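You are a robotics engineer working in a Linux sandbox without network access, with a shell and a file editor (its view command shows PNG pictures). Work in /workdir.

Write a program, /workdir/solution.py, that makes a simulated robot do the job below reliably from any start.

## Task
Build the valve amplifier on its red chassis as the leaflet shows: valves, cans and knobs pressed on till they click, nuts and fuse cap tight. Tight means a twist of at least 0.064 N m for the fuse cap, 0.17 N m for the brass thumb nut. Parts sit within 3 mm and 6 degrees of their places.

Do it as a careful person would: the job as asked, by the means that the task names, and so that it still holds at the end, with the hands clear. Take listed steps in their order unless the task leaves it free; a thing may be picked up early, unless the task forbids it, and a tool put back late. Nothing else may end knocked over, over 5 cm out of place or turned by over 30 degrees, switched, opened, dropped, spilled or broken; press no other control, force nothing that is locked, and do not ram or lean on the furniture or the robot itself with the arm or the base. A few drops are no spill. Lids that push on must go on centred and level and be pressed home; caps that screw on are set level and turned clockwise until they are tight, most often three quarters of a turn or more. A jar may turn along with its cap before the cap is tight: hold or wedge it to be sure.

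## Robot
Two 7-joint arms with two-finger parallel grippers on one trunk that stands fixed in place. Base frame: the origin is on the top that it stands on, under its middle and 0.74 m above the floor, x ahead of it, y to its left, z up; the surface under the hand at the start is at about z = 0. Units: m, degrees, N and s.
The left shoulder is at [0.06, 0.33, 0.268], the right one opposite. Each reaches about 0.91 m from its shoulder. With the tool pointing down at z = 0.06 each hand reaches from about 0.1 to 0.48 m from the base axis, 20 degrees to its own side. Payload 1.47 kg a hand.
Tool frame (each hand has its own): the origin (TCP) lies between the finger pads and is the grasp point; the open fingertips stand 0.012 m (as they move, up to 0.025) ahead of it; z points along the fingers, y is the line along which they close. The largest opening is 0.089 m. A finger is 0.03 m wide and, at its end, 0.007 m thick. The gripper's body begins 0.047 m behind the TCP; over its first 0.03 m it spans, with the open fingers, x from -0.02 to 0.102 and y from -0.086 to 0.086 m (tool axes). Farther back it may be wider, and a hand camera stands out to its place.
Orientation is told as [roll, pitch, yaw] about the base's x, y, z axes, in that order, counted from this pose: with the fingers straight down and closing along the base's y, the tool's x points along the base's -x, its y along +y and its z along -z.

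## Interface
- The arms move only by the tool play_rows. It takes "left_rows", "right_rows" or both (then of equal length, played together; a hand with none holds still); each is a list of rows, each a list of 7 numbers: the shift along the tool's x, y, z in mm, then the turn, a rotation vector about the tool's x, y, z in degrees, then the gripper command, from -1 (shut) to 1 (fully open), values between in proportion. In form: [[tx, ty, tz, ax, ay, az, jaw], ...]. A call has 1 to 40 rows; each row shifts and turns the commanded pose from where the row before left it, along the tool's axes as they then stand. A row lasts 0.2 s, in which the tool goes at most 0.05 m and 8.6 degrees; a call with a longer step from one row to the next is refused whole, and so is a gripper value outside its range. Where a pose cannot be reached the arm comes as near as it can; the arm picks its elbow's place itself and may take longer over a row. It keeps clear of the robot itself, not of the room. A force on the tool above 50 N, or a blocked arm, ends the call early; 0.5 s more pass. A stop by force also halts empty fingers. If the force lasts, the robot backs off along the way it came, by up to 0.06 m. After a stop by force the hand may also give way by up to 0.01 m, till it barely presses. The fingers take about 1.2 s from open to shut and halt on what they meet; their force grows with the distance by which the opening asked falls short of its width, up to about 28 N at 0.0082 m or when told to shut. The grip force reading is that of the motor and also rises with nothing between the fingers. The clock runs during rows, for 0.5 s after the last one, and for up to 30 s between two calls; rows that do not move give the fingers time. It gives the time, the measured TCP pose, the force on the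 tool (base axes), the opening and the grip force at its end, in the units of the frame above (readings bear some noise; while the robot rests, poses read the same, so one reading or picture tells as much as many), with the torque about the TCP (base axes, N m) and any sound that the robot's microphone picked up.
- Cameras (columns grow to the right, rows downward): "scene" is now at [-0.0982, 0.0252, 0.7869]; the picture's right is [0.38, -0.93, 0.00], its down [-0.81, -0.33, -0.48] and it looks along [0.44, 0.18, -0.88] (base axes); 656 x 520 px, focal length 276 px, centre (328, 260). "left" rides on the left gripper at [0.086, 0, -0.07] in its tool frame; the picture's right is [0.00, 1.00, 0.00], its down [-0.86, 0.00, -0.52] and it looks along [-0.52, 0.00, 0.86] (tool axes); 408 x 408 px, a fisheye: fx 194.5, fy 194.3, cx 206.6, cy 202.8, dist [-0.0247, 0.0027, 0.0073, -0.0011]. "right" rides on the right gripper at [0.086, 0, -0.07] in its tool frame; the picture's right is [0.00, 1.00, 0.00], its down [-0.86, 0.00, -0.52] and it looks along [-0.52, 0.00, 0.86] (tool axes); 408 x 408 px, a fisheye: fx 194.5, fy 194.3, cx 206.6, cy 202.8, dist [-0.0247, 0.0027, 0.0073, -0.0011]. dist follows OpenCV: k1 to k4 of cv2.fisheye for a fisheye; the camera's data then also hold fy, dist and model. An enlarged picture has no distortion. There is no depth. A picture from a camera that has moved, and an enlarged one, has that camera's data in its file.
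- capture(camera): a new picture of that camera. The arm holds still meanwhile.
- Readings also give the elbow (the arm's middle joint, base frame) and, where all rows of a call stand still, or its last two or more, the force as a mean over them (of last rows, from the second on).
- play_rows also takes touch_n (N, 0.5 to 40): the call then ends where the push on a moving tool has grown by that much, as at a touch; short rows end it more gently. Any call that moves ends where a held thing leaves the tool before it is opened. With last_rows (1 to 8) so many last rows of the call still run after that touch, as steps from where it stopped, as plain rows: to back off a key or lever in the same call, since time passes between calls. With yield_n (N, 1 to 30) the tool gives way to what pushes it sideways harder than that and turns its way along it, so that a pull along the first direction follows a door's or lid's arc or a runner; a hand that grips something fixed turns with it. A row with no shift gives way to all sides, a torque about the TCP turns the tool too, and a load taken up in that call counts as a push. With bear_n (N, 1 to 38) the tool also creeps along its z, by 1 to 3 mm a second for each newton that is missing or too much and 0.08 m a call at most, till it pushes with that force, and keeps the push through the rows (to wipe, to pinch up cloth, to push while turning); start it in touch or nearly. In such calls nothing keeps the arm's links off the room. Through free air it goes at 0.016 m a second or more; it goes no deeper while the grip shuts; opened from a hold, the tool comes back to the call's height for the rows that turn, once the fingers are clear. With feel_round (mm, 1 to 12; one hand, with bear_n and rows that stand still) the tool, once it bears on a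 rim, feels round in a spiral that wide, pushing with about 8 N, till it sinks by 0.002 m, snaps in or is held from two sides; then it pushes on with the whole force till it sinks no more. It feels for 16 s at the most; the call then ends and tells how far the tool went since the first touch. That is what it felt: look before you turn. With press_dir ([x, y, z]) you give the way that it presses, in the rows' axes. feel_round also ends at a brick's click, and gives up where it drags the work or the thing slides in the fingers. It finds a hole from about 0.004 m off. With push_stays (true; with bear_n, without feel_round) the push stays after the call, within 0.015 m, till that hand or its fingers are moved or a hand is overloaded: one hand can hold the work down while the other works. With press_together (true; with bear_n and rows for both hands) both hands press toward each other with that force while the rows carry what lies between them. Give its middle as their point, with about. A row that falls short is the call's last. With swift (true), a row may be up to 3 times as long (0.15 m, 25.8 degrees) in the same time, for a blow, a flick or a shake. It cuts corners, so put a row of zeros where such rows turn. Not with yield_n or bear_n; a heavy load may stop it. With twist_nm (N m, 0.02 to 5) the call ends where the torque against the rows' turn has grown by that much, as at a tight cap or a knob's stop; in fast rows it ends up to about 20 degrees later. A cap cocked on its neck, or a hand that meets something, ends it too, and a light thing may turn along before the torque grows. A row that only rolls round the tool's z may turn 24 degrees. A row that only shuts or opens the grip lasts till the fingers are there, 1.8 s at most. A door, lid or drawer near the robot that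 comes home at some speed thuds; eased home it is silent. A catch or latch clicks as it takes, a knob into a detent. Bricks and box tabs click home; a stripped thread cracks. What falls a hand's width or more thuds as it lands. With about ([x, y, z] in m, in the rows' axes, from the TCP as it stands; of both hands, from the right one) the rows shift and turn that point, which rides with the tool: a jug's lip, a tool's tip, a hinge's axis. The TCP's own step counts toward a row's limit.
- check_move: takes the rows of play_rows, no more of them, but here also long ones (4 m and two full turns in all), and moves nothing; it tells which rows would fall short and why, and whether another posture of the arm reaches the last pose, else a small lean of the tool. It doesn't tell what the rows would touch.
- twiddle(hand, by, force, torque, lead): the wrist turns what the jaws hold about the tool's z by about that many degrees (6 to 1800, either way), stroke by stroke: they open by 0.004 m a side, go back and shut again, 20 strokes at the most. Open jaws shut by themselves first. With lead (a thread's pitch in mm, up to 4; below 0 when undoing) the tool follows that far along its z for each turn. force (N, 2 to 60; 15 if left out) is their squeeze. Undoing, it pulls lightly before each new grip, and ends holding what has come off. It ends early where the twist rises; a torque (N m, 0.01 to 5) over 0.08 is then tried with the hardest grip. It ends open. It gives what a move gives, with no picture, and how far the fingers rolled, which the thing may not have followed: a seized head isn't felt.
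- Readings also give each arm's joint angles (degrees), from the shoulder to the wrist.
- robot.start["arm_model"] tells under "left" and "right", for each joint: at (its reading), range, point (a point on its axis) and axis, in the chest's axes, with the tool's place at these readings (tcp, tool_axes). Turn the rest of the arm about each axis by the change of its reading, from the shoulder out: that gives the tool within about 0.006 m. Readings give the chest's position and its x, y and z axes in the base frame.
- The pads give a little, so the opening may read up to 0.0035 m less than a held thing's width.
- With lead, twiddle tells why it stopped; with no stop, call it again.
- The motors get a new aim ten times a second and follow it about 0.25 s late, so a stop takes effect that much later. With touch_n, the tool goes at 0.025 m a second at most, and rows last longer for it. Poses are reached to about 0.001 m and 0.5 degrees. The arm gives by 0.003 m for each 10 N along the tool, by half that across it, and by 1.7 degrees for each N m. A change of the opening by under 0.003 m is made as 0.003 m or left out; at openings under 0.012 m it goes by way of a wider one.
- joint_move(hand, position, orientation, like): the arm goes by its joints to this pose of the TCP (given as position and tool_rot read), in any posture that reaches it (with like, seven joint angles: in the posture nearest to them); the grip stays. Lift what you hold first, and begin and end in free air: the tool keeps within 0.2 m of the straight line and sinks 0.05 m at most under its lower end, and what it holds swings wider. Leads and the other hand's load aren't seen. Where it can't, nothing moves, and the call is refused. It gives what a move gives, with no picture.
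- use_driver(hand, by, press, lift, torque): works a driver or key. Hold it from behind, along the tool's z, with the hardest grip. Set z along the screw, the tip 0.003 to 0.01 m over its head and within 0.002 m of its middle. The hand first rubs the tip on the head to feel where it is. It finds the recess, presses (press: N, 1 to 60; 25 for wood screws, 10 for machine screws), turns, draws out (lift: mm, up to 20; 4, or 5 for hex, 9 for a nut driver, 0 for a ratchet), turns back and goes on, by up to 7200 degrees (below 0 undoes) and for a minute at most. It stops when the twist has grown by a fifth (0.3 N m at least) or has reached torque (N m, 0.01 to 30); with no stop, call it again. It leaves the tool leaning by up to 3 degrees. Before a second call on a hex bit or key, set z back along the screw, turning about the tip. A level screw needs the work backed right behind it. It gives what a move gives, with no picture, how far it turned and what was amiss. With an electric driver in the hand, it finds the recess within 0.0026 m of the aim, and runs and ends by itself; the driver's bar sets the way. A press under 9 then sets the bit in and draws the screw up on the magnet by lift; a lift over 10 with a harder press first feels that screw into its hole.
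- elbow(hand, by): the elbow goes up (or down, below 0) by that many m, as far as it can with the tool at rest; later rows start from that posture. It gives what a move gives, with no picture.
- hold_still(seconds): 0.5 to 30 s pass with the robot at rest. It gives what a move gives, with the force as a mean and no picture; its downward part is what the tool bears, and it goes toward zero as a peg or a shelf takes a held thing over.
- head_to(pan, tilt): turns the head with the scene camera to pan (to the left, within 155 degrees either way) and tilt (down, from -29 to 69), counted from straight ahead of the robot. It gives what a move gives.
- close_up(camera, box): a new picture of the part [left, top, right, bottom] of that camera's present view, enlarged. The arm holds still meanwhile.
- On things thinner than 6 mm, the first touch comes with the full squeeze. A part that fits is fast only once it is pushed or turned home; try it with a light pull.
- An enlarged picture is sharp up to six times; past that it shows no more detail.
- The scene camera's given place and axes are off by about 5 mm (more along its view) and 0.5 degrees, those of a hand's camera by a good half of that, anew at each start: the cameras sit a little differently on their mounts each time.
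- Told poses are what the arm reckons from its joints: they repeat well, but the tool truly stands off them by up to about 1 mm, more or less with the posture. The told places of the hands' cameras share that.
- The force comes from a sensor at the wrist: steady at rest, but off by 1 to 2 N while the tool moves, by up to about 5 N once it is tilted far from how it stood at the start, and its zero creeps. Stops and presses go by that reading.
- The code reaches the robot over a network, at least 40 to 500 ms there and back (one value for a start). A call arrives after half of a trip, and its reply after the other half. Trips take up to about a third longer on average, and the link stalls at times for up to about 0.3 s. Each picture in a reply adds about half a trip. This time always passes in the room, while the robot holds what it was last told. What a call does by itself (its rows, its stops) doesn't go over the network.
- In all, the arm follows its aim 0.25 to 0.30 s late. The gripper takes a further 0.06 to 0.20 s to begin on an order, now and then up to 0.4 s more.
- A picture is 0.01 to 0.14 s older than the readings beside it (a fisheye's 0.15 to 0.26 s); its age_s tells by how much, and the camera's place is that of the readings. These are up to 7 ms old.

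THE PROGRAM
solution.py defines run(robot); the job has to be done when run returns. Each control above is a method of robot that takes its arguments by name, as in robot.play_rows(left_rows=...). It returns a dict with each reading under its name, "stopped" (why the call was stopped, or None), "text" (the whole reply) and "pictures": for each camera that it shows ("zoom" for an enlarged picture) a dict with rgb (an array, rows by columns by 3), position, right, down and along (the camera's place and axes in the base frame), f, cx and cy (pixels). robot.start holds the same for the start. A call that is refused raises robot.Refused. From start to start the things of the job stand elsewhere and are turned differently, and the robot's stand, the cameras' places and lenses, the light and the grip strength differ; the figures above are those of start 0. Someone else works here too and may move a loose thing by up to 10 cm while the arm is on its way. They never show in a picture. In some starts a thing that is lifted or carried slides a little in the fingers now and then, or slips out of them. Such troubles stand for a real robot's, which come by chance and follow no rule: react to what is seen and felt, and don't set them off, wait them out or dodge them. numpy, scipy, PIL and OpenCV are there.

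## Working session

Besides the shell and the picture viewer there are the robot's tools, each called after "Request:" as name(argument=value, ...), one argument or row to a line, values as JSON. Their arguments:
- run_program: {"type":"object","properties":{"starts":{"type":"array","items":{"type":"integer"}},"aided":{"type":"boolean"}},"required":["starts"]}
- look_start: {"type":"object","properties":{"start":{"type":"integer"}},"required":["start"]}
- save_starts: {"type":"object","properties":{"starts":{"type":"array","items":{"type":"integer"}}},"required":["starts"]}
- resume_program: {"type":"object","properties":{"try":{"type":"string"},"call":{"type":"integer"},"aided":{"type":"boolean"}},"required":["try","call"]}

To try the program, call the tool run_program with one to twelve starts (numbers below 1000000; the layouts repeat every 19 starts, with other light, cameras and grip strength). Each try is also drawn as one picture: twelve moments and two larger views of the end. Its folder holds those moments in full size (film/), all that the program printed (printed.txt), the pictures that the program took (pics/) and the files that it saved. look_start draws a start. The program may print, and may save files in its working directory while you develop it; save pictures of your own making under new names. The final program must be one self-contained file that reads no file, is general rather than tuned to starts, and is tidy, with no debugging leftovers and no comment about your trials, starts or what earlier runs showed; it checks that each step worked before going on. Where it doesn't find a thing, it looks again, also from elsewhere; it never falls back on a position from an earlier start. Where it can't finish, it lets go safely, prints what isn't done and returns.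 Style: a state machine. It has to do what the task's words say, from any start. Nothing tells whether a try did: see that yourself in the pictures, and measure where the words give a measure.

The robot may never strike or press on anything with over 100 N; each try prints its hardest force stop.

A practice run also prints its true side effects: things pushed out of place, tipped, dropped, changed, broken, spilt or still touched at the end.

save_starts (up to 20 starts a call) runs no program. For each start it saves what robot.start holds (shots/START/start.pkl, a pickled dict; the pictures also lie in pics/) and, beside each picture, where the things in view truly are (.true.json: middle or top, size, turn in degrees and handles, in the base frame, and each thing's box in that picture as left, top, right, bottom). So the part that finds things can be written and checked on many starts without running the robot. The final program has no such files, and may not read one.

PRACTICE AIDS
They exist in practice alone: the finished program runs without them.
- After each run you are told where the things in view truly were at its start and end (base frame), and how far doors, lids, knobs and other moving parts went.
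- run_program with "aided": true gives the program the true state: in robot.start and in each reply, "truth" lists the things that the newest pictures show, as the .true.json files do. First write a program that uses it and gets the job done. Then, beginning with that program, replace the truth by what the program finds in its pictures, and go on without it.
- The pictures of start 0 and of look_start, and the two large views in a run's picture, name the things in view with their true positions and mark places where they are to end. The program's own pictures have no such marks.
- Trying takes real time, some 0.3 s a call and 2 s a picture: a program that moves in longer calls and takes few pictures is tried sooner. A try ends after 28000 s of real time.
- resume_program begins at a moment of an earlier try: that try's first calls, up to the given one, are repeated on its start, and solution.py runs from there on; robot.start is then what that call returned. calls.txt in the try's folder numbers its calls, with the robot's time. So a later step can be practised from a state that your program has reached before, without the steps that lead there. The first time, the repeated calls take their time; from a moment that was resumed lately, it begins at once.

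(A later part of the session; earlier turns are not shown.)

```bash
cd /workdir/dev/src; cat 20_chassis.py 30_parts.py 40_bench.py
```

```text
# ---------------------------------------------------------------------------------------------- the chassis

# mm, in the chassis's own axes: x along the row of sockets, y toward the transformers, z up from the bench
DECK = 45
DIALS = [(-100, -57), (-45, -57), (10, -57)]
POSTS = [(-118, -5), (118, -5)]
CHASSIS_SOLIDS = [("box", 0, 0, 0, DECK, 270, 170), ("box", -87, 55, DECK, 99, 72, 46), ("box", 87, 55, DECK, 99, 72, 46),
                  *[("rod", x, y, DECK, 135, 6) for x, y in POSTS], *[("rod", x, y, 135, 153, 3) for x, y in POSTS],
                  *[("rod", x, y, DECK, 60, 3) for x, y in DIALS], ("rod", 90, -58, DECK, 58, 7),
                  ("rod", 0, 55, DECK, 56, 16), ("rod", 25, -5, DECK, 56, 17), ("rod", 78, -5, DECK, 56, 17),
                  ("rod", -80, -5, DECK, 56, 12), ("rod", -35, -5, DECK, 56, 12)]


@dataclass
class Chassis:
    x: float
    y: float
    yaw: float

    def at(self, local):
        """Base-frame places of points given in the chassis's mm."""
        return np.asarray(local, float) * MM @ rotation(self.yaw * UP).T + [self.x, self.y, 0]

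    def solids(self):
        return [box(self.at([x, y, (low + high) / 2]), np.array([*size, high - low]) * MM, self.yaw) if shape == "box"
                else rod(self.at([x, y, low]), self.at([x, y, high]), size[0] * MM)
                for shape, x, y, low, high, *size in CHASSIS_SOLIDS]

    def updated(self, seen):
        """The pose after a new sighting: halfway to it if it differs no more than sightings do."""
        posts = [(*post, DECK) for post in POSTS]
        if np.linalg.norm(seen.at(posts) - self.at(posts), axis=1).max() > 0.002:
            return seen
        return Chassis((self.x + seen.x) / 2, (self.y + seen.y) / 2, (self.yaw + seen.yaw) / 2)

    def dial_marks(self):
        return self.at([(x, y + side, DECK) for x, y in DIALS for side in (-15, 15)])

    def dial_strip(self):
        return self.at([[x, y, DECK] for x in (-135, 45) for y in (-92, -22)])


def lattice(xs, ys, z):
    return np.stack(np.broadcast_arrays(xs[:, None], ys[None, :], z), -1).astype(float)


def resample(picture, error, points):
    """The picture's colours at a lattice of points, and how many pixels inside its frame each of them lies."""
    pixels = project(picture, error, points).astype(np.float32)
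    inside = np.minimum(pixels, picture["rgb"].shape[0] - 1 - pixels).min(-1)
    colours = cv2.remap(picture["rgb"].astype(np.float32), pixels, None, cv2.INTER_CUBIC, borderMode=cv2.BORDER_REPLICATE)
    return np.maximum(colours, 0), inside


def blurred(image, sigma):
    return cv2.GaussianBlur(image.astype(np.float32), (0, 0), sigma)


def disc(radius):
    return cv2.getStructuringElement(cv2.MORPH_ELLIPSE, (2 * radius + 1, 2 * radius + 1))


def dial_pattern(step):
    """A filter for the eleven ticks that are printed round each knob's shaft."""
    span = np.arange(-72, 73) * step
    points = lattice(span, span, 0)[..., None, :]
    along, across = heading(90 + 28.0 * np.arange(-5, 6)), heading(28.0 * np.arange(-5, 6))
    ticks = np.exp(-((np.sum(points * along, -1) - 14.4) / 1.4) ** 4 - (np.sum(points * across, -1) / 0.5) ** 2).sum(-1)
    band = np.abs(np.linalg.norm(points[..., 0, :], axis=-1) - 14.4) < 2.6
    return ((ticks / ticks.sum() - band / band.sum())).astype(np.float32)


DIAL_STEP = 0.25
DIAL_PATTERN = dial_pattern(DIAL_STEP)


def find_dials(picture, error, chassis, turns=(0,)):
    """The dials that show within 2 cm of where they are expected: {number: pixel}."""
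    xs, ys = np.arange(-140, 50, DIAL_STEP), np.arange(-97, -17, DIAL_STEP)
    rows = [round((x - xs[0]) / DIAL_STEP) for x, _ in DIALS]
    best, found = 0, {}
    for turn in turns:
        points = replace(chassis, yaw=chassis.yaw + turn).at(lattice(xs, ys, DECK))
        colours, inside = resample(picture, error, points)
        light = np.log(blurred(colours[..., 1], 0.8) + 8)
        lines = np.tanh(cv2.morphologyEx(light, cv2.MORPH_TOPHAT, disc(4)) / 0.3) * (inside > 0)
        match = cv2.filter2D(lines.astype(np.float32), -1, DIAL_PATTERN, borderType=cv2.BORDER_CONSTANT)
        windows = [match[row - 90:row + 91] for row in rows]
        joint = sum(cv2.dilate(window, disc(4)) for window in windows)
        if joint.max() <= best:
            continue
        best, found = joint.max(), {}
        i, j = np.clip(np.unravel_index(joint.argmax(), joint.shape), 12, np.array(joint.shape) - 13)
        for number, window in enumerate(windows):
            near = window[i - 10:i + 11, j - 10:j + 11]
            if near.max() > 0.15:
                weight = np.maximum(near - 0.7 * near.max(), 0)[..., None]
                row = rows[number] - 90 + i
                centre = (points[row - 10:row + 11, j - 10:j + 11] * weight).sum((0, 1)) / weight.sum()
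                found[number] = project(picture, error, centre)
    return found


def fit_chassis(chassis, sightings, cameras, calibrate):
    """The chassis pose that explains the sightings (hand, picture, dials), and the worst miss in metres.
    With calibrate, the errors in the hand cameras' places are solved for along with it."""
    hands = sorted({hand for hand, _, _ in sightings}) if calibrate else []
    spread = np.array([0.003, 0.003, 0.005, 0.25, 0.25, 0.2])

    def errors_of(values):
        return {hand: camera.error for hand, camera in cameras.items()} | dict(zip(hands, values[3:].reshape(-1, 6) * spread))

    def misses(values):
        errors, guess = errors_of(values), Chassis(*values[:3])
        return [np.array([on_level(picture, errors[hand], pixel, DECK * MM) - guess.at([*DIALS[number], DECK])
                          for number, pixel in dials.items()])[:, :2] for hand, picture, dials in sightings if dials]

    def residuals(values):
        """The arm's own error shifts a whole picture, so that the shape in it counts for more than its place."""
        weighted = [np.r_[miss.mean(0) / 0.0005, (miss - miss.mean(0)).ravel() / 0.00015] for miss in misses(values)]
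        return np.concatenate([*weighted, values[3:], [(values[2] - chassis.yaw) / 5]])

    values = least_squares(residuals, np.r_[chassis.x, chassis.y, chassis.yaw, np.zeros(6 * len(hands))], x_scale="jac").x
    for hand, error in errors_of(values).items():
        cameras[hand].error = error
    return Chassis(*values[:3]), np.abs(np.vstack(misses(values))).max()


# ---------------------------------------------------------------------------------------------- the parts

# ranges of lightness, yellowness and redness (see tones and likeness), counted from those of the wooden bench top
COLOURS = {"wood": ((-1.0, 9), (-0.15, 0.17), (-0.16, 0.09)), "mat": ((-2.6, -0.5), (-9, -0.46), (-0.3, 0.03)),
           "green": ((-9, 9), (-9, 0.0), (-9, -0.33)), "dark": ((-9, -1.05), (-0.54, 0.7), (-0.3, 0.14)),
           "steel": ((-1.1, 9), (-0.47, -0.15), (-0.1, 0.1)), "cream": ((-0.7, 9), (-0.38, -0.1), (-0.12, 0.04)),
           "brown": ((-1.3, 9), (-0.3, 9), (0.1, 0.33)), "brass": ((-9, 9), (0.14, 9), (-9, -0.07)),
           "red": ((-9, 9), (-9, 9), (0.25, 9))}
COLOUR_RANGES = np.array(list(COLOURS.values()), np.float32)
BOARD = 0.009   # the height of the boards that the parts are laid out on


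def spread_over(weights, count):
    """Indices of that many samples, spread evenly by weight."""
    sums = np.cumsum(weights, dtype=float)
    return np.searchsorted(sums, (np.arange(count) + 0.5) / count * sums[-1])


@dataclass(frozen=True, eq=False)
class Round:
    """A kind of round part. Its profile runs from the middle of its foot to the middle of its top, each corner as
    (radius in mm, height in mm, colour of the face that ends there, whether the corner shows as a line)."""
    name: str
    colour: str
    profile: tuple
    rests: tuple   # the tilts at which it may come to rest
    sure: float    # the agreement with the pictures from which it counts as found
    doubt: float = 0.0   # how much more it takes if it seems to stand on end, as then it looks like many a thing

    @cached_property
    def corners(self):
        corners = np.array([(0, 0)] + [corner[:2] for corner in self.profile]) * MM
        return corners - [0, corners[:, 1].max() / 2]

    @cached_property
    def radius(self):
        return self.corners[:, 0].max()

    @cached_property
    def length(self):
        return 2 * self.corners[:, 1].max()

    def radius_at(self, z):
        return np.interp(z, self.corners[:, 1] + 1e-7 * np.arange(len(self.corners)), self.corners[:, 0], -1, -1)

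    def underside(self, axes):
        """For each axis, the lowest points of the profile's corners and the two flanks, counted from the centre."""
        down = unit(axes * axes[:, 2:] - UP)[:, None]
        flank = self.radius * np.cross(down, axes[:, None])
        return np.hstack([self.corners[:, :1] * down + self.corners[:, 1:] * axes[:, None], flank, -flank])

    def solids(self, centre, axis):
        return [rod(centre + low * axis, centre + high * axis, max(a, b))
                for (a, low), (b, high) in itertools.pairwise(self.corners) if high - low > MM]

    def struck(self, points, direction):
        """Whether rays from the points pass through it."""
        path = points[:, None] + np.arange(0.5 * MM, self.length + self.radius, 0.7 * MM)[:, None] * direction
        return (np.hypot(path[..., 0], path[..., 1]) < self.radius_at(path[..., 2]) - 0.25 * MM).any(1)

    def aspect(self, slant):
        """Even samples of the lines and faces that show to an eye in the x-z plane, at the slant from the axis:
        points on the lines, the ways across them, which of them are outline, points on faces, their colours."""
        eye = rotation([0, slant, 0]) @ UP
        ring = heading(np.arange(1.0, 360, 2))
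        steps = np.diff(self.corners, axis=0)
        normals = [n * ring - m * UP for m, n in unit(steps)]
        lines, faces = [], []
        for k, (_, _, colour, sharp) in enumerate(self.profile):
            radius, z = np.linspace(*self.corners[k:k + 2], 2 * int(np.linalg.norm(steps[k]) / MM) + 3)[1::2].T
            length = np.linalg.norm(steps[k]) / len(z)
            points = radius[:, None, None] * ring + z[:, None, None] * UP
            facing = normals[k] @ eye
            if colour:
                area = radius[:, None] * length * np.maximum(facing, 0)
                faces.append(np.c_[area.ravel(), points.reshape(-1, 3), np.full(area.size, list(COLOURS).index(colour))])
            for j in np.flatnonzero((facing * np.roll(facing, 1) < 0)):
                tangent = unit(steps[k, 0] * ring[j] + steps[k, 1] * UP) * length
                lines.append(np.c_[points[:, j], np.tile([*tangent, *normals[k][j]], (len(z), 1))])
            if k + 1 < len(steps):
                beyond, (radius, z) = normals[k + 1] @ eye, self.corners[k + 1]
                shows = (facing * beyond < 0) | (bool(sharp) & (np.maximum(facing, beyond) > 0))
                lines.append(np.c_[radius * ring + z * UP, np.cross(UP, ring) * radius * np.radians(2),
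                                   normals[k] + normals[k + 1]][shows])
        points, tangents, outward = np.split(np.vstack(lines), 3, 1)
        across = np.cross(tangents, eye)
        chosen = spread_over(np.linalg.norm(across, axis=1) * ~self.struck(points, eye), 72)
        points, across = points[chosen], unit(across[chosen] * np.sum(across * outward, 1)[chosen, None])
        outline = ~self.struck(points + MM * across - self.radius * eye, eye) & ~self.struck(points + MM * across, -eye)
        faces = np.vstack(faces)
        faces = faces[spread_over(faces[:, 0], 401)]
        faces = faces[spread_over(~self.struck(faces[:, 1:4], eye), 48)]
        return np.float32(points), np.float32(across), outline, np.float32(faces[:, 1:4]), faces[:, 4].astype(int)

    @cached_property
    def aspects(self):
        return [np.array(column) for column in zip(*(self.aspect(slant) for slant in np.arange(2, 181, 4)))]

    def showing(self, axes, toward):
        """For each pose, its own axes and its aspect to an eye in the given direction."""
        slant = (angle_between(axes, toward) / 4.001).astype(int)
        return frame(axes, toward + 1e-6), [column[slant] for column in self.aspects]


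@dataclass(frozen=True, eq=False)
class Plate:
    """A kind of flat thing, with its axis along its x. All in mm, and counted from its centre."""
    name: str
    colour: str
    size: tuple
    rim: float           # the width of its wooden rim
    holes: tuple = ()    # x, y, radius
    stands: tuple = ()   # x, y, radius, top
    blocks: tuple = ()   # x, y, length, width, top
    sure: float = 1.3
    rests = (90,)
    doubt = 0.0

    @property
    def length(self):
        return self.size[0] * MM

    @property
    def radius(self):
        return self.size[1] * MM / 2

    def underside(self, axes):
        return np.linspace(-0.4, 0.4, 5)[:, None] * self.length * axes[:, None] - self.size[2] * MM / 2 * UP

    def axes(self, axis):
        return frame(UP - axis * axis[..., 2:], axis)

    def solids(self, centre, axis):
        axes = self.axes(axis)
        return ([Solid(centre, axes, np.array(self.size) * MM / 2)]
                + [rod(centre + axes @ [x, y, 0] * MM, centre + axes @ [x, y, top] * MM, radius * MM)
                   for x, y, radius, top in self.stands]
                + [Solid(centre + axes @ [x, y, top / 2] * MM, axes, np.array([*size, top]) * MM / 2)
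                   for x, y, *size, top in self.blocks])

    @cached_property
    def aspect(self):
        half = np.array(self.size) / 2 - [self.rim, self.rim, 0]
        sides, ring = heading(np.arange(4) * 90.0), heading(np.arange(0, 360, 30.0))
        lines = [[*((side + along * np.cross(UP, side) + UP) * half), *side, 1] for side in sides
                 for along in np.linspace(-0.9, 0.9, int(np.abs(np.cross(UP, side)) @ half / 5) + 4)]
        lines += [[*(radius * way + [x, y, top]), *way, 0] for way in ring
                  for x, y, radius, top in self.stands + tuple((*hole, half[2]) for hole in self.holes)]
        faces = [[x * half[0], y * half[1], half[2], list(COLOURS).index(self.colour)]
                 for x in np.linspace(-0.95, 0.95, 12) for y in (-0.8, -0.6, 0.6, 0.8)]
        faces += [[*(0.8 * radius * way + [x, y, top]), list(COLOURS).index("wood")]
                  for x, y, radius, top in self.stands for way in ring]
        lines, faces = np.float32(lines), np.float32(faces)
        return lines[:, :3] * MM, lines[:, 3:6], lines[:, 6] > 0, faces[:, :3] * MM, faces[:, 3].astype(int)

    def showing(self, axes, toward):
        return self.axes(axes), self.aspect


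def valve(name, base, radius, length):
    """A valve with a base that is 1.2 mm wider all round than its glass."""
    pins = (9.5, 0, "steel", 0), (9.5, 11.5, "steel", 0)
    foot = (radius, 11.5, base, 1), (radius, 28.5, base, 1), (radius - 1.2, 28.5, base, 0)
    glass = (radius - 1.2, length - 13.5, "dark", 0), (radius - 4, length - 6.5, "dark", 0), (0, length, "dark", 0)
    return Round(name, "dark", pins + foot + glass, (90, 0), 0.78, 0.15)


RECTIFIER = valve("rectifier", "brown", 14.7, 71)
POWER_VALVE = valve("power valve", "dark", 15.6, 83)
SMALL_VALVE = Round("small valve", "dark", ((6, 0, "steel", 0), (6, 7, "steel", 0), (10.3, 7, "dark", 1), (10.3, 44, "dark", 0),
                                            (7.5, 50, "dark", 0), (0, 56, "dark", 0)), (90, 0), 0.88, 0.5)
CAN = Round("screening can", "steel", ((12.5, 0, None, 1), (14.2, 0, None, 1), (14.2, 63, "steel", 1), (5.5, 63, None, 1),
                                       (0, 63, None, 0)), (90, 0, 180), 1.15, 0.15)
CAP = Round("fuse cap", "dark", ((7, 0, "dark", 1), (11, 0, "dark", 1), (11, 12, "dark", 0), (11.5, 12.5, "dark", 0),
                                 (11.5, 31, "dark", 0), (10.5, 32, "dark", 1), (0, 32, "dark", 0)), (90, 0, 180), 1.3)
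KNOB = Round("knob", "cream", ((3.3, 0, "dark", 1), (11.5, 0, "cream", 1), (11.5, 12, "cream", 0), (10.3, 19, "cream", 1),
                               (8.3, 19, "cream", 1), (0, 19, "steel", 0)), (0, 30, 90, 180), 1.2)
NUT = Round("thumb nut", "brass", ((3, 0, "dark", 1), (6, 0, "brass", 1), (6, 4, "brass", 0), (12, 4, "brass", 1),
                                   (12, 14, "brass", 1), (3, 14, "brass", 1), (0, 14, "dark", 0)), (0, 25, 50, 90, 180), 1.2)
FUSE = Round("fuse", "steel", ((3.1, 0, "steel", 1), (3.1, 6, "steel", 1), (3.1, 26, None, 1), (3.1, 32, "steel", 1),
                               (0, 32, "steel", 0)), (90, 0), 0.8)
GUARD = Plate("valve guard", "steel", (260, 38, 6), 0,
              holes=(*((27 * k, 0, 7.9) for k in range(-3, 4)), (-118, 0, 3.5), (118, 0, 3.5)))
VALVE_BOARD = Plate("valve board", "mat", (216, 260, 9), 5, blocks=((75, -84, 50, 8, 12.5), (75, 84, 50, 8, 12.5)),
                    stands=((-70, 80, 11, 17.5), (5, 80, 17.3, 17.5), (5, 0, 17.3, 17.5), (5, -80, 17.3, 17.5)))
CAN_BOARD = Plate("can board", "mat", (216, 206, 9), 5, stands=((0, 0, 13.7, 16.5), (0, -75, 13.7, 16.5)))
LEAD_BOARD = Plate("lead board", "steel", (248, 248, 9), 5, blocks=((0, 0, 200, 200, 12),), sure=1.0)
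BOARDS = (VALVE_BOARD, CAN_BOARD, LEAD_BOARD)


@dataclass(eq=False)
class Part:
    kind: Round | Plate
    centre: np.ndarray
    axis: np.ndarray   # from its foot to its top
    score: float = 0.0

    def solids(self):
        return self.kind.solids(self.centre, self.axis)

    def skin(self, step=0.005):
        return np.vstack([solid.surface(step) for solid in self.solids()])

    def distance(self, points):
        return clearance(points, self.solids())
# ---------------------------------------------------------------------------------------------- the job

@dataclass(frozen=True, eq=False)
class Step:
    """One part to be fitted. Heights are those of the part's centre, in mm."""
    name: str
    kind: Round | Plate
    site: tuple         # on the chassis
    entry: float        # the greatest height at which the part can meet something
    seat: float         # its height when it is home, or for a screwed part when its thread starts
    push: float         # N
    clicks: bool = False
    twist: float = 0.0  # N m, with a margin over what counts as tight
    thread: float = 0.0  # how far it goes down as it is screwed on

    @property
    def hover(self):
        """How far above its seat the part is held for a last look, in metres."""
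        return (self.entry - self.seat + 20) * MM


LEAFLET = (Step("rectifier", RECTIFIER, (0, 55.5), 92, 82, 28, clicks=True),
           Step("first power valve", POWER_VALVE, (24.5, -5), 98, 88, 28, clicks=True),
           Step("second power valve", POWER_VALVE, (78, -5), 98, 88, 28, clicks=True),
           Step("first small valve", SMALL_VALVE, (-80, -5), 83, 75, 28, clicks=True),
           Step("second small valve", SMALL_VALVE, (-35, -5), 83, 75, 28, clicks=True),
           Step("first can", CAN, (-80, -5), 137, 77, 28, clicks=True),
           Step("second can", CAN, (-35, -5), 137, 77, 28, clicks=True),
           Step("guard", GUARD, (0, -5), 156, 138, 6),
           Step("first nut", NUT, POSTS[0], 160, 154, 8, twist=0.25, thread=6),
           Step("second nut", NUT, POSTS[1], 160, 154, 8, twist=0.25, thread=6),
           Step("fuse", FUSE, (90, -58), 74, 61, 8),
           Step("fuse cap", CAP, (90, -58), 93, 69, 8, twist=0.1),
           *(Step(f"{name} knob", KNOB, site, 70, 58, 32, clicks=True) for name, site in zip(("gain", "tone", "volume"), DIALS)))

BACK_WALL = box([0.75, 0, 0.5], [0.3, 3, 1])


class Bench:
    """What is known to stand on the bench."""

    def __init__(self, arms):
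        self.columns = [rod([0, 0, 0], [0, 0, 0.04], 0.06), MAST, *(arm.column() for arm in arms)]
        self.chassis = self.leaflet = self.cloth = None
        self.lost = True     # whether the chassis has yet to be found, or found again
        self.boards = {}
        self.loose = []
        self.mistaken = []   # parts that a close look did not bear out
        self.fitted = []     # the steps whose parts stand in their places

    def seated(self, step):
        axis = heading(self.chassis.yaw) if step.kind is GUARD else UP
        return Part(step.kind, self.chassis.at([*step.site, step.seat]), axis)

    def needed(self, kind):
        return sum(step.kind is kind for step in LEAFLET if step not in self.fitted)

    def tall_solids(self, but=None):
        """The robot's columns, the leaflet and the amplifier; room for them all over if they are yet to be found."""
        solids = [*self.columns, self.leaflet or box([0.6, 0.19, 0.135], [0.28, 0.5, 0.27])]
        if self.lost:
            return solids + [box([0.3, 0.2, 0.08], [0.4, 0.7, 0.16])]
        fitted = [self.seated(step) for step in self.fitted if step is not but]
        return solids + self.chassis.solids() + [solid for part in fitted for solid in part.solids()]

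    def solids(self, but=None):
        """Everything, but for one loose part or the part of one step."""
        things = [*self.boards.values(), *(part for part in self.loose if part is not but)]
        return [BACK_WALL, *self.tall_solids(but), *(solid for thing in things for solid in thing.solids()),
                *filter(None, [self.cloth])]

    def in_stands(self, kind):
        """The places on the boards in which a part of the kind may have been left standing."""
        board, stands, foot = {FUSE: (VALVE_BOARD, slice(0, 1), 0.009), RECTIFIER: (VALVE_BOARD, slice(1, 4), 0.011),
                               POWER_VALVE: (VALVE_BOARD, slice(1, 4), 0.011),
                               SMALL_VALVE: (CAN_BOARD, slice(0, 2), 0.013)}.get(kind, (None, None, None))
        if board not in self.boards:
            return []
        return [Part(kind, stand.centre * [1, 1, 0] + (foot + kind.length / 2) * UP, UP, kind.sure)
                for stand in self.boards[board].solids()[1:][stands]]

    def note_boards(self, patch):
        self.cloth = patch.cloth() or self.cloth
        for kind in BOARDS:
            board = patch.candidates(kind)[0]
            if board.score > kind.sure:
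                self.boards[kind] = Part(kind, board.centre * [1, 1, 0] + BOARD / 2 * UP, heading(bearing(board.axis)))

    def on_deck(self, point):
        return self.chassis.solids()[0].distance(point * [1, 1, 0] + 0.02 * UP) < 0

    def patch(self, views, middle, half, on_deck=False):
        body, *fixtures = self.chassis.solids()
        if on_deck:
            return Patch(views, middle, half, [body], fixtures[:2] + self.columns)
        boards = [solid for board in self.boards.values() for solid in board.solids() if solid.half[1] > 0.05]
        return Patch(views, middle, half, boards, [body] + self.columns)

    def note_parts(self, patch, kinds):
        """Replaces what is known of these kinds in a patch of the bench by what it shows."""
        found = []
        for kind in kinds:
            expected = [part for part in self.loose + self.in_stands(kind) if part.kind is kind and patch.holds(part)]
            found += patch.candidates(kind, expected)
        found = [part for part in found if not any(part.kind is other.kind and overlap(part, other) for other in self.mistaken)]
        kept = [part for part in self.loose if not (part.kind in kinds and patch.holds(part))]
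        self.loose = []
        for part in sorted(found + kept, key=lambda part: part.kind.sure - part.score):
            alike = sum(other.kind is part.kind and other not in kept for other in self.loose)
            if (part.score >= part.kind.sure and (part in kept or alike < self.needed(part.kind))
                    and not any(overlap(part, other) for other in self.loose)):
                self.loose.append(part)

    def note_again(self, part, found):
        """Replaces a part by the best of those that a close look found near it, and gives that; or None."""
        self.loose = [other for other in self.loose if other is not part]
        for seen in found:
            if seen.score > seen.kind.sure and (overlap(seen, part) or not any(overlap(seen, other) for other in self.loose)):
                self.loose.append(seen)
                return seen
        self.mistaken.append(part)
        return None


def overlap(a, b):
    """Whether two parts take up the same room, so that they cannot both be there."""
    def core(part):
        return part.centre + np.linspace(-0.4, 0.4, 9)[:, None] * part.kind.length * part.axis

    return min(a.distance(core(b)).min(), b.distance(core(a)).min()) < 0.002
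```

```bash
cd /workdir/dev/src; cat 50_motion.py 55_eyes.py
```

```text
# ---------------------------------------------------------------------------------------------- getting about

NO_POINTS = np.zeros((0, 3))
FAIRWAY = 0.32   # the x at which there is the most room between the robot and the back of the bench


def stacked(poses):
    return np.array([p for p, _ in poses]), np.array([R for _, R in poses])


def lifted(pose, by):
    return pose[0] + by * UP, pose[1]


def drawn_back(pose, by):
    return pose[0] - by * pose[1][:, 2], pose[1]


def swung(pose, pivot, angles):
    """The pose turned clockwise by each of the angles about an upright line."""
    return [(pivot + turn @ (pose[0] - pivot), turn @ pose[1]) for turn in rotation(-np.outer(angles, UP))]


class Mover:
    """Takes the hands from place to place, clear of everything that is known to stand on the bench."""

    def __init__(self, rig, bench):
        self.rig, self.bench = rig, bench
        self.load = {hand: NO_POINTS for hand in OTHER}   # the skin of what each hand holds, in tool axes

    def park_pose(self, hand):
        direction, distance, height = PARK[hand]
        return self.rig.arms[hand].foot + distance * heading(direction) + height * UP, pointing_down(direction)

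    def parked(self, hand):
        return np.linalg.norm(self.rig.pose(hand)[0] - self.park_pose(hand)[0]) < 0.02

    def obstacles(self, hand, but=None):
        """What stands on the bench, and the other arm as it stands when it is parked."""
        other = OTHER[hand]
        arm = self.rig.arms[other]
        q = self.rig.joints(other) if self.parked(other) else arm.solve(*stacked([self.park_pose(other)]))[0][0]
        return self.bench.solids(but) + arm.links(q)

    def skin(self, hand):
        return np.vstack([hand_points(max(self.rig.jaws[hand], self.rig.opening(hand))), self.load[hand]])

    def sweep(self, hand, start, end):
        """Poses from one to another by way of evenly turning joints, which keeps within the joints' limits;
        but the way neither sags nor bulges toward the back of the bench."""
        arm = self.rig.arms[hand]
        q, ease = arm.solve(*stacked([start, end]))
        if ease.min() < -20:
            return None
        for count in range(1, 80):
            share = np.linspace(0, 1, count + 1)
            p, R = arm.forward(q[0] + share[:, None] * (q[1] - q[0]))[:2]
            chord = np.linspace(p[0], p[-1], count + 1)
            p[:, 0], p[:, 2] = np.minimum(p[:, 0], np.maximum(chord[:, 0], FAIRWAY)), np.maximum(p[:, 2], chord[:, 2])
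            turns = np.linalg.norm(rotation_vector(R[1:] @ np.swapaxes(R[:-1], 1, 2)), axis=1)
            if np.linalg.norm(np.diff(p, axis=0), axis=1).max() < 0.075 and turns.max() < 20:
                return [*zip(p[1:-1], R[1:-1]), end]
        return None

    def raised(self, hand, pose, points, height):
        """The pose lifted until all the points are above the height, and drawn in as far as reach demands."""
        p, R = pose
        arm = self.rig.arms[hand]
        lift = max(0.0, height - placed(points, p, R)[:, 2].min())
        options = p + lift * UP + np.linspace(0, lift, 8)[:, None] * unit((arm.foot - p) * [1, 1, 0])
        ease = arm.solve(options, np.tile(R, (8, 1, 1)))[1]
        return options[np.argmax(ease > 0)], R

    def load_room(self, hand, poses):
        """The least room between a hand's load and the arms. The controller does not know of the load."""
        if not len(self.load[hand]):
            return np.inf
        arm, (p, R) = self.rig.arms[hand], stacked(poses)
        others = self.rig.arms[OTHER[hand]].links(self.rig.joints(OTHER[hand]))
        return min(clearance(points, others + arm.links(q)[:2]).min()
                   for points, q in zip(placed(self.load[hand][::3], p, R), arm.solve(p, R)[0]))

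    def route(self, hand, goal, beside=()):
        """A clear way to the goal (up, across and down, as low as the things on the bench allow), or None."""
        start, points, solids = self.rig.pose(hand), self.skin(hand), [*self.bench.solids(), *beside]
        at_ends = room(points, *stacked([start, goal]), solids).min() - 0.002
        for detour, height in itertools.product((0, 0.4, 1), (0.07, 0.12, 0.175, 0.22, 0.29)):
            high_start, high_goal = high = [self.raised(hand, pose, points, height) for pose in (start, goal)]
            wide_start, wide_goal = ((p + [detour * (FAIRWAY - p[0]), 0, 0], R) for p, R in high)
            across = self.sweep(hand, wide_start, wide_goal)
            if across is None:
                continue
            if detour:
                across = legs(high_start, [wide_start], 0.05) + across + legs(wide_goal, [high_goal], 0.05)
            level = [pose for a, b in itertools.pairwise([high_start, *across]) for pose in line(a, b, 0.02, 7)]
            upright = line(start, high_start, 0.015, 8) + line(high_goal, goal, 0.015, 8)
            if (room(points, *stacked(level), solids).min() >= (0.012 if height < 0.175 else min(0.012, at_ends))
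                    and room(points, *stacked(upright), solids).min() >= min(0.003, at_ends)
                    and self.load_room(hand, level + upright) >= min(0, self.load_room(hand, [start]) - 0.002)):
                up = legs(start, [high_start], 0.05) if high_start[0][2] > start[0][2] else []
                down = [high_goal] + line(high_goal, goal, 0.05, 8) if high_goal[0][2] > goal[0][2] else []
                return up + across + down + [goal]
        return None

    def drive(self, paths):
        stopped = self.rig.follow(paths, swift=True)
        for hand, path in paths.items():
            p, R = self.rig.pose(hand)
            if stopped or np.linalg.norm(p - path[-1][0]) > 0.008 or np.abs(R - path[-1][1]).max() > 0.06:
                raise Setback(f"the {hand} hand did not get there: {stopped or 'out of reach'}")

    def hand_solids(self, hand):
        """Roughly the room that a hand and its load take up."""
        bunches = bunched(placed(self.skin(hand), *self.rig.pose(hand)))
        return [box((bunch.min(0) + bunch.max(0)) / 2, np.ptp(bunch, axis=0)) for bunch in bunches]

    def parking(self, hand):
        """The way to the parking place as {hand: path}; nothing if the hand is there already."""
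        if self.parked(hand):
            return {}
        path = self.route(hand, self.park_pose(hand), self.hand_solids(OTHER[hand]))
        if path is None:
            raise Setback(f"no clear way to park the {hand} hand")
        return {hand: path}

    def park(self, hand):
        if path := self.parking(hand):
            self.drive(path)

    def go(self, hand, goal, later=(), meeting=False):
        """Takes a hand to its goal, if the arm can also go on from there through the later poses.
        The other hand gets out of the way, unless the two are meeting."""
        other = OTHER[hand]
        if len(self.load[hand]) and not meeting:
            self.park(other)
        path = self.route(hand, goal, self.hand_solids(other) if meeting else ())
        if path is None:
            return False
        whole, aside = {hand: path + legs(path[-1], later)}, {} if meeting else self.parking(other)
        if aside and not self.rig.reaches(whole | aside):
            self.drive(aside)
            aside = {}
        if not aside and not self.rig.reaches(whole):
            return False
        self.drive({hand: path} | aside)
        return True

    def feel_way(self, hand, pose):
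        """Goes straight to a pose, ready to stop at a touch. Gives the distance by which it was stopped short."""
        if self.rig.move(hand, *pose, touch_n=4):
            return np.linalg.norm(self.rig.pose(hand)[0] - pose[0])
        return 0.0

    def back_off(self, hand):
        """Frees a hand that has no load from what it may grip, and draws it back from the other hand;
        or takes a hand up from whatever it is close to."""
        rig, empty = self.rig, not len(self.load[hand])
        if empty and rig.jaws[hand] == 0:
            rig.grip(hand, min(rig.opening(hand) + 0.008, FULL_OPENING))
        p, R = rig.pose(hand)
        if np.linalg.norm(p - rig.pose(OTHER[hand])[0]) < 0.12:
            if empty:
                rig.move(hand, *drawn_back((p, R), 0.08))
        elif room(self.skin(hand), p[None], R[None], self.bench.solids(), 0.03)[0] < 0.03:
            rig.shift(hand, 0.06 * UP)

    def look_at(self, hand, marks, azimuth, slant, distance, facing=None, strict=4):
        """Points the hand down where its camera sees the marks from about this side, slant and distance.
        The stricter, the more of those it gives up to see every mark."""
        arm, camera = self.rig.arms[hand], self.rig.cameras[hand]
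        facing = bearing(self.rig.pose(hand)[1][:, 0]) if facing is None else facing
        swing, steep, far, turn = grid(np.arange(-60, 61, 20.0), [2.2, 1, 0.6, 0.2, -1], [1, 1.25, 1.6], np.arange(-180, 180, 20.0))
        slants = np.radians(slant * steep)[:, None]
        eyes = marks.mean(0) + distance * far[:, None] * (np.sin(slants) * heading(azimuth + swing) + np.cos(slants) * UP)
        R = pointing_down(facing + turn)
        p = eyes - R @ camera.place
        points, solids, rays = self.skin(hand), self.obstacles(hand), unit((marks - eyes[:, None]) @ R)
        behind_hand = cKDTree(unit(points - camera.place)).query(rays)[0] < 0.05
        off_axis = angle_between(rays, camera.axes[:, 2])
        cost = (np.abs(swing) / 50 + 2 * np.abs(1 - steep) + 2 * (far - 1) + np.abs(turn) / 200 + shortfall(arm.solve(p, R)[1])
                + (strict * (behind_hand | (off_axis > 56)) + (off_axis / 45) ** 3).mean(1))

        def hindrance(rows):
            sight = np.linspace(marks, eyes[rows, None], 40, axis=2)[:, :, 3:]
            blocked = clearance(sight, solids).min(2) < 0
            return strict * blocked.mean(1) + np.where(room(points, p[rows], R[rows], solids, 0.03) > 0.02, 0, np.inf)

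        if not any(self.go(hand, (p[i], R[i])) for i, _ in itertools.islice(best_of(cost, p, R, hindrance), 12)):
            raise Setback("found nowhere to look from")


def room(points, p, R, solids, limit=0.015):
    """For each pose, how much room the bench top and the solids leave round the points (tool axes)."""
    return np.minimum(gaps(points, p, R, solids, limit), (R[:, 2] @ points.T).min(1) + p[:, 2])


def best_of(cost, p, R, extra_cost):
    """Yields (index, total cost) of poses, best first. The extra cost, slow to work out, is only asked for
    where it can matter. A caller who asks for more did not like the last pose, so its likes are put back."""
    total, known = cost.astype(float), np.zeros(len(cost), bool)
    while len(total) and np.isfinite(total.min()):
        best = total.argmin()
        if known[best]:
            yield best, total[best]
            total += 0.7 * ((np.linalg.norm(p - p[best], axis=1) < 0.05) & (np.abs(R - R[best]).max((1, 2)) < 0.3))
            total[best] = np.inf
        else:
            rows = np.argsort(np.where(known, np.inf, total))[:min(60 + known.sum() // 2, 3000)]
            rows = rows[~known[rows] & np.isfinite(total[rows])]
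            total[rows] += extra_cost(rows)
            known[rows] = True


def legs(start, poses, step=0.03):
    """Straight, unhurried legs through the poses, with a halt at the end of each."""
    return [pose for a, b in itertools.pairwise([start, *poses]) for pose in line(a, b, step, 8) + [b]]


def shortfall(ease):
    """The cost of working near the limits of the joints."""
    return np.where(ease < 1, np.inf, np.maximum(0, 1 - ease / 12) ** 2)


# ---------------------------------------------------------------------------------------------- looking round

SIDES = (np.array([0.25, -0.12, 0]), np.array([0.29, 0.5, 0]))
MIDDLE = np.array([0.28, 0.22, 0])
OUTSKIRTS = (np.array([0.25, -0.45, 0]), np.array([0.28, 0.8, 0]), np.array([0.1, 0.0, 0]))


def corners(middle, half):
    return middle + half * np.array([[-1, -1, 0], [-1, 1, 0], [1, -1, 0], [1, 1, 0]])


def nearer_hand(point):
    return "left" if point[1] > 0.17 else "right"


class Eyes:
    """Keeps the picture of the bench up to date by looking at it with the hand cameras."""

    def __init__(self, rig, bench, mover):
        self.rig, self.bench, self.mover = rig, bench, mover

    def view(self, hand, middle, half, on_deck=False):
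        """A view of a level square, less what the robot, the leaflet and the amplifier hide of it."""
        rig, bench = self.rig, self.bench
        tiles = corners(middle, half / 2) if half > 0.15 else [middle]
        pictures = [rig.photograph(hand, corners(tile, half / np.sqrt(len(tiles)) + 0.005)) for tile in tiles]
        view = View(pictures, rig.cameras[hand], middle, half, np.clip(half / 200, 0.0003, 0.0007))
        for points in (*np.split(finger_points(rig.opening(hand)), 2), BODY_POINTS[BODY_POINTS[:, 0] < 0.04]):
            view.hide(placed(points, *rig.pose(hand)))
        arms = rig.arms[hand].links(rig.joints(hand))[:2] + rig.arms[OTHER[hand]].links(rig.joints(OTHER[hand]))
        for solid in bench.tall_solids() + [replace(link, half=link.half * [0.8, 0.8, 1]) for link in arms]:
            points = solid.surface(0.02)
            view.hide(points if solid is bench.leaflet else points[points[:, 2] > (DECK + (1 if on_deck else -1)) * MM])
        return view

    def views(self, middle, half, azimuth, slant, distance, on_deck=False):
        """Two views of a level square from opposite sides."""
        hand, views = nearer_hand(middle), []
        marks = np.vstack([middle, corners(middle, 0.6 * half)])
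        if (self.rig.pose(hand)[0] - middle) @ heading(azimuth) < 0:
            azimuth += 180
        for side in (azimuth, azimuth + 180):
            self.mover.look_at(hand, marks, side, slant, distance, side if half > 0.15 else None)
            views.append(self.view(hand, middle, half, on_deck))
        if half > 0.15:
            self.rig.cameras[hand].wood = np.mean([view.wood for view in views], 0)
        return views

    def survey(self, middle, half, kinds, azimuth=0, on_deck=False):
        """Finds the parts of these kinds on a square of the bench, or of the chassis's deck."""
        views = self.views(middle, half, azimuth, 16 if half > 0.15 else 24, max(2 * half, 0.27), on_deck)
        if half > 0.15 and not on_deck:
            self.bench.note_boards(Patch(views, middle, half))
        self.bench.note_parts(self.bench.patch(views, middle, half, on_deck), kinds)

    def inspect(self, part):
        """A close look at both ends of a part. Gives the part as it is seen then, or None if it is not there."""
        half, on_deck = part.kind.length / 2 + 0.025, self.bench.on_deck(part.centre)
        across_arm = bearing(part.centre - self.rig.arms[nearer_hand(part.centre)].foot) + 90
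        azimuth = bearing(part.axis) if abs(part.axis[2]) < 0.8 and part.kind is not GUARD else across_arm
        views = self.views(part.centre, min(half, 0.15), azimuth, 28, max(0.22, 2 * half), on_deck)
        patch = self.bench.patch(views, part.centre, half, on_deck)
        return self.bench.note_again(part, map(patch.settled, patch.candidates(part.kind, [part])))

    def find_chassis(self):
        """Looks for the red chassis from high up, and for the leaflet behind it; its dials tell how it is turned."""
        rig, bench = self.rig, self.bench
        bench.lost = True
        for middle, azimuth in itertools.product((MIDDLE, *SIDES), (180, 90)):
            hand = next((who for who in OTHER if len(self.mover.load[who])), "left" if middle[1] > 0.3 else "right")
            self.mover.look_at(hand, corners(middle, 0.1), azimuth, 15, 0.475, azimuth)
            ahead = middle + [0.05, 0, 0]
            view = View([rig.photograph(hand, corners(ahead + 0.04 * UP, 0.21))], rig.cameras[hand], ahead, 0.36, 0.001)
            bench.leaflet = bench.leaflet or find_leaflet(view)
            if bench.leaflet:
                view.hide(bench.leaflet.surface(0.05))
            for _, (x, y, _), yaw in Patch([view], middle, 0.2).rectangles("red", 0.27, 0.17, DECK * MM)[:2]:
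                guess = Chassis(x, y, yaw)
                if len(self.mover.load[hand]):
                    self.face_dials(hand, guess)
                sighting = self.sighting(hand, guess, np.arange(-6, 7, 2))
                if len(sighting[2]) >= 2:
                    chassis, miss = fit_chassis(guess, [sighting], rig.cameras, False)
                    if miss < 0.002:
                        bench.chassis, bench.lost = chassis, False
                        return sighting
        raise Setback("the chassis was not found")

    def sighting(self, hand, chassis, turns=(0,)):
        picture = self.rig.photograph(hand, chassis.dial_strip())
        return hand, picture, find_dials(picture, self.rig.cameras[hand].error, chassis, turns)

    def face_dials(self, hand, chassis):
        self.mover.look_at(hand, chassis.dial_marks(), chassis.yaw - 90, 12, 0.26, strict=16)

    def calibrate(self, hand, sightings):
        """Sees the dials from three sides, which tells where the camera truly sits on the hand."""
        marks = self.bench.chassis.dial_marks()
        outward = bearing(marks.mean(0) - self.rig.arms[hand].foot)
        for turn, slant, distance in ((-100, 5, 0.25), (0, 18, 0.33), (100, 5, 0.25)):
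            self.mover.look_at(hand, marks, outward + turn, slant, distance, outward + turn)
            sightings.append(self.sighting(hand, self.bench.chassis))
        if sum(len(dials) for _, _, dials in sightings[-3:]) < 6:
            raise Setback("the dials did not show")
        self.bench.chassis, miss = fit_chassis(self.bench.chassis, sightings, self.rig.cameras, True)
        if miss > 0.003:
            raise Setback("the chassis was moved while it was being measured")

    def check_chassis(self, hand):
        """Takes a new look at the dials, as the chassis stands loose."""
        bench = self.bench
        for _ in range(2):
            self.face_dials(hand, bench.chassis)
            sighting = self.sighting(hand, bench.chassis, (0, -2, 2))
            if len(sighting[2]) >= 2:
                seen, miss = fit_chassis(bench.chassis, [sighting], self.rig.cameras, False)
                if miss < 0.001:
                    bench.chassis, bench.lost = bench.chassis.updated(seen), False
                    return
            self.find_chassis()
        raise Setback("the dials did not show")

    def check_hold(self, hand, hold):
        """How the part lies in the fingers now, as the hand's own camera sees it; it may have slid or tipped."""
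        (p, R), camera, kind = self.rig.pose(hand), self.rig.cameras[hand], hold.kind
        centre = p + R @ hold.centre
        half, axes = min(kind.length / 2 + kind.radius / 2, 0.045) + 0.012, frame(p + R @ camera.place - centre, R[:, 1])
        view = View([self.rig.photograph(hand, corners(0, half) @ axes.T + centre)], camera, centre, half, half / 200, axes)
        changes = np.zeros((1, 3))
        for blur, step, counts, keep in ((1, 1, (8, 6, 3), 8), (0.5, 0.4, (2, 2, 2), 3), (0.3, 0.15, (2, 2, 2), 1)):
            around = np.stack(grid(*(np.arange(-count, count + 1) for count in counts)), 1) * step * [1.4, 1.4, 4]
            changes = (changes[:, None] + around).reshape(-1, 3)
            tried = hold.slipped(changes)
            scores = agreement(kind, p + tried.centre @ R.T, tried.axis @ R.T, [view], blur * MM, 0) - hold.toll(changes)
            changes = changes[np.argsort(-scores)[:keep]]
        return hold.slipped(changes[0]) if scores.max() > 0.15 else hold
```

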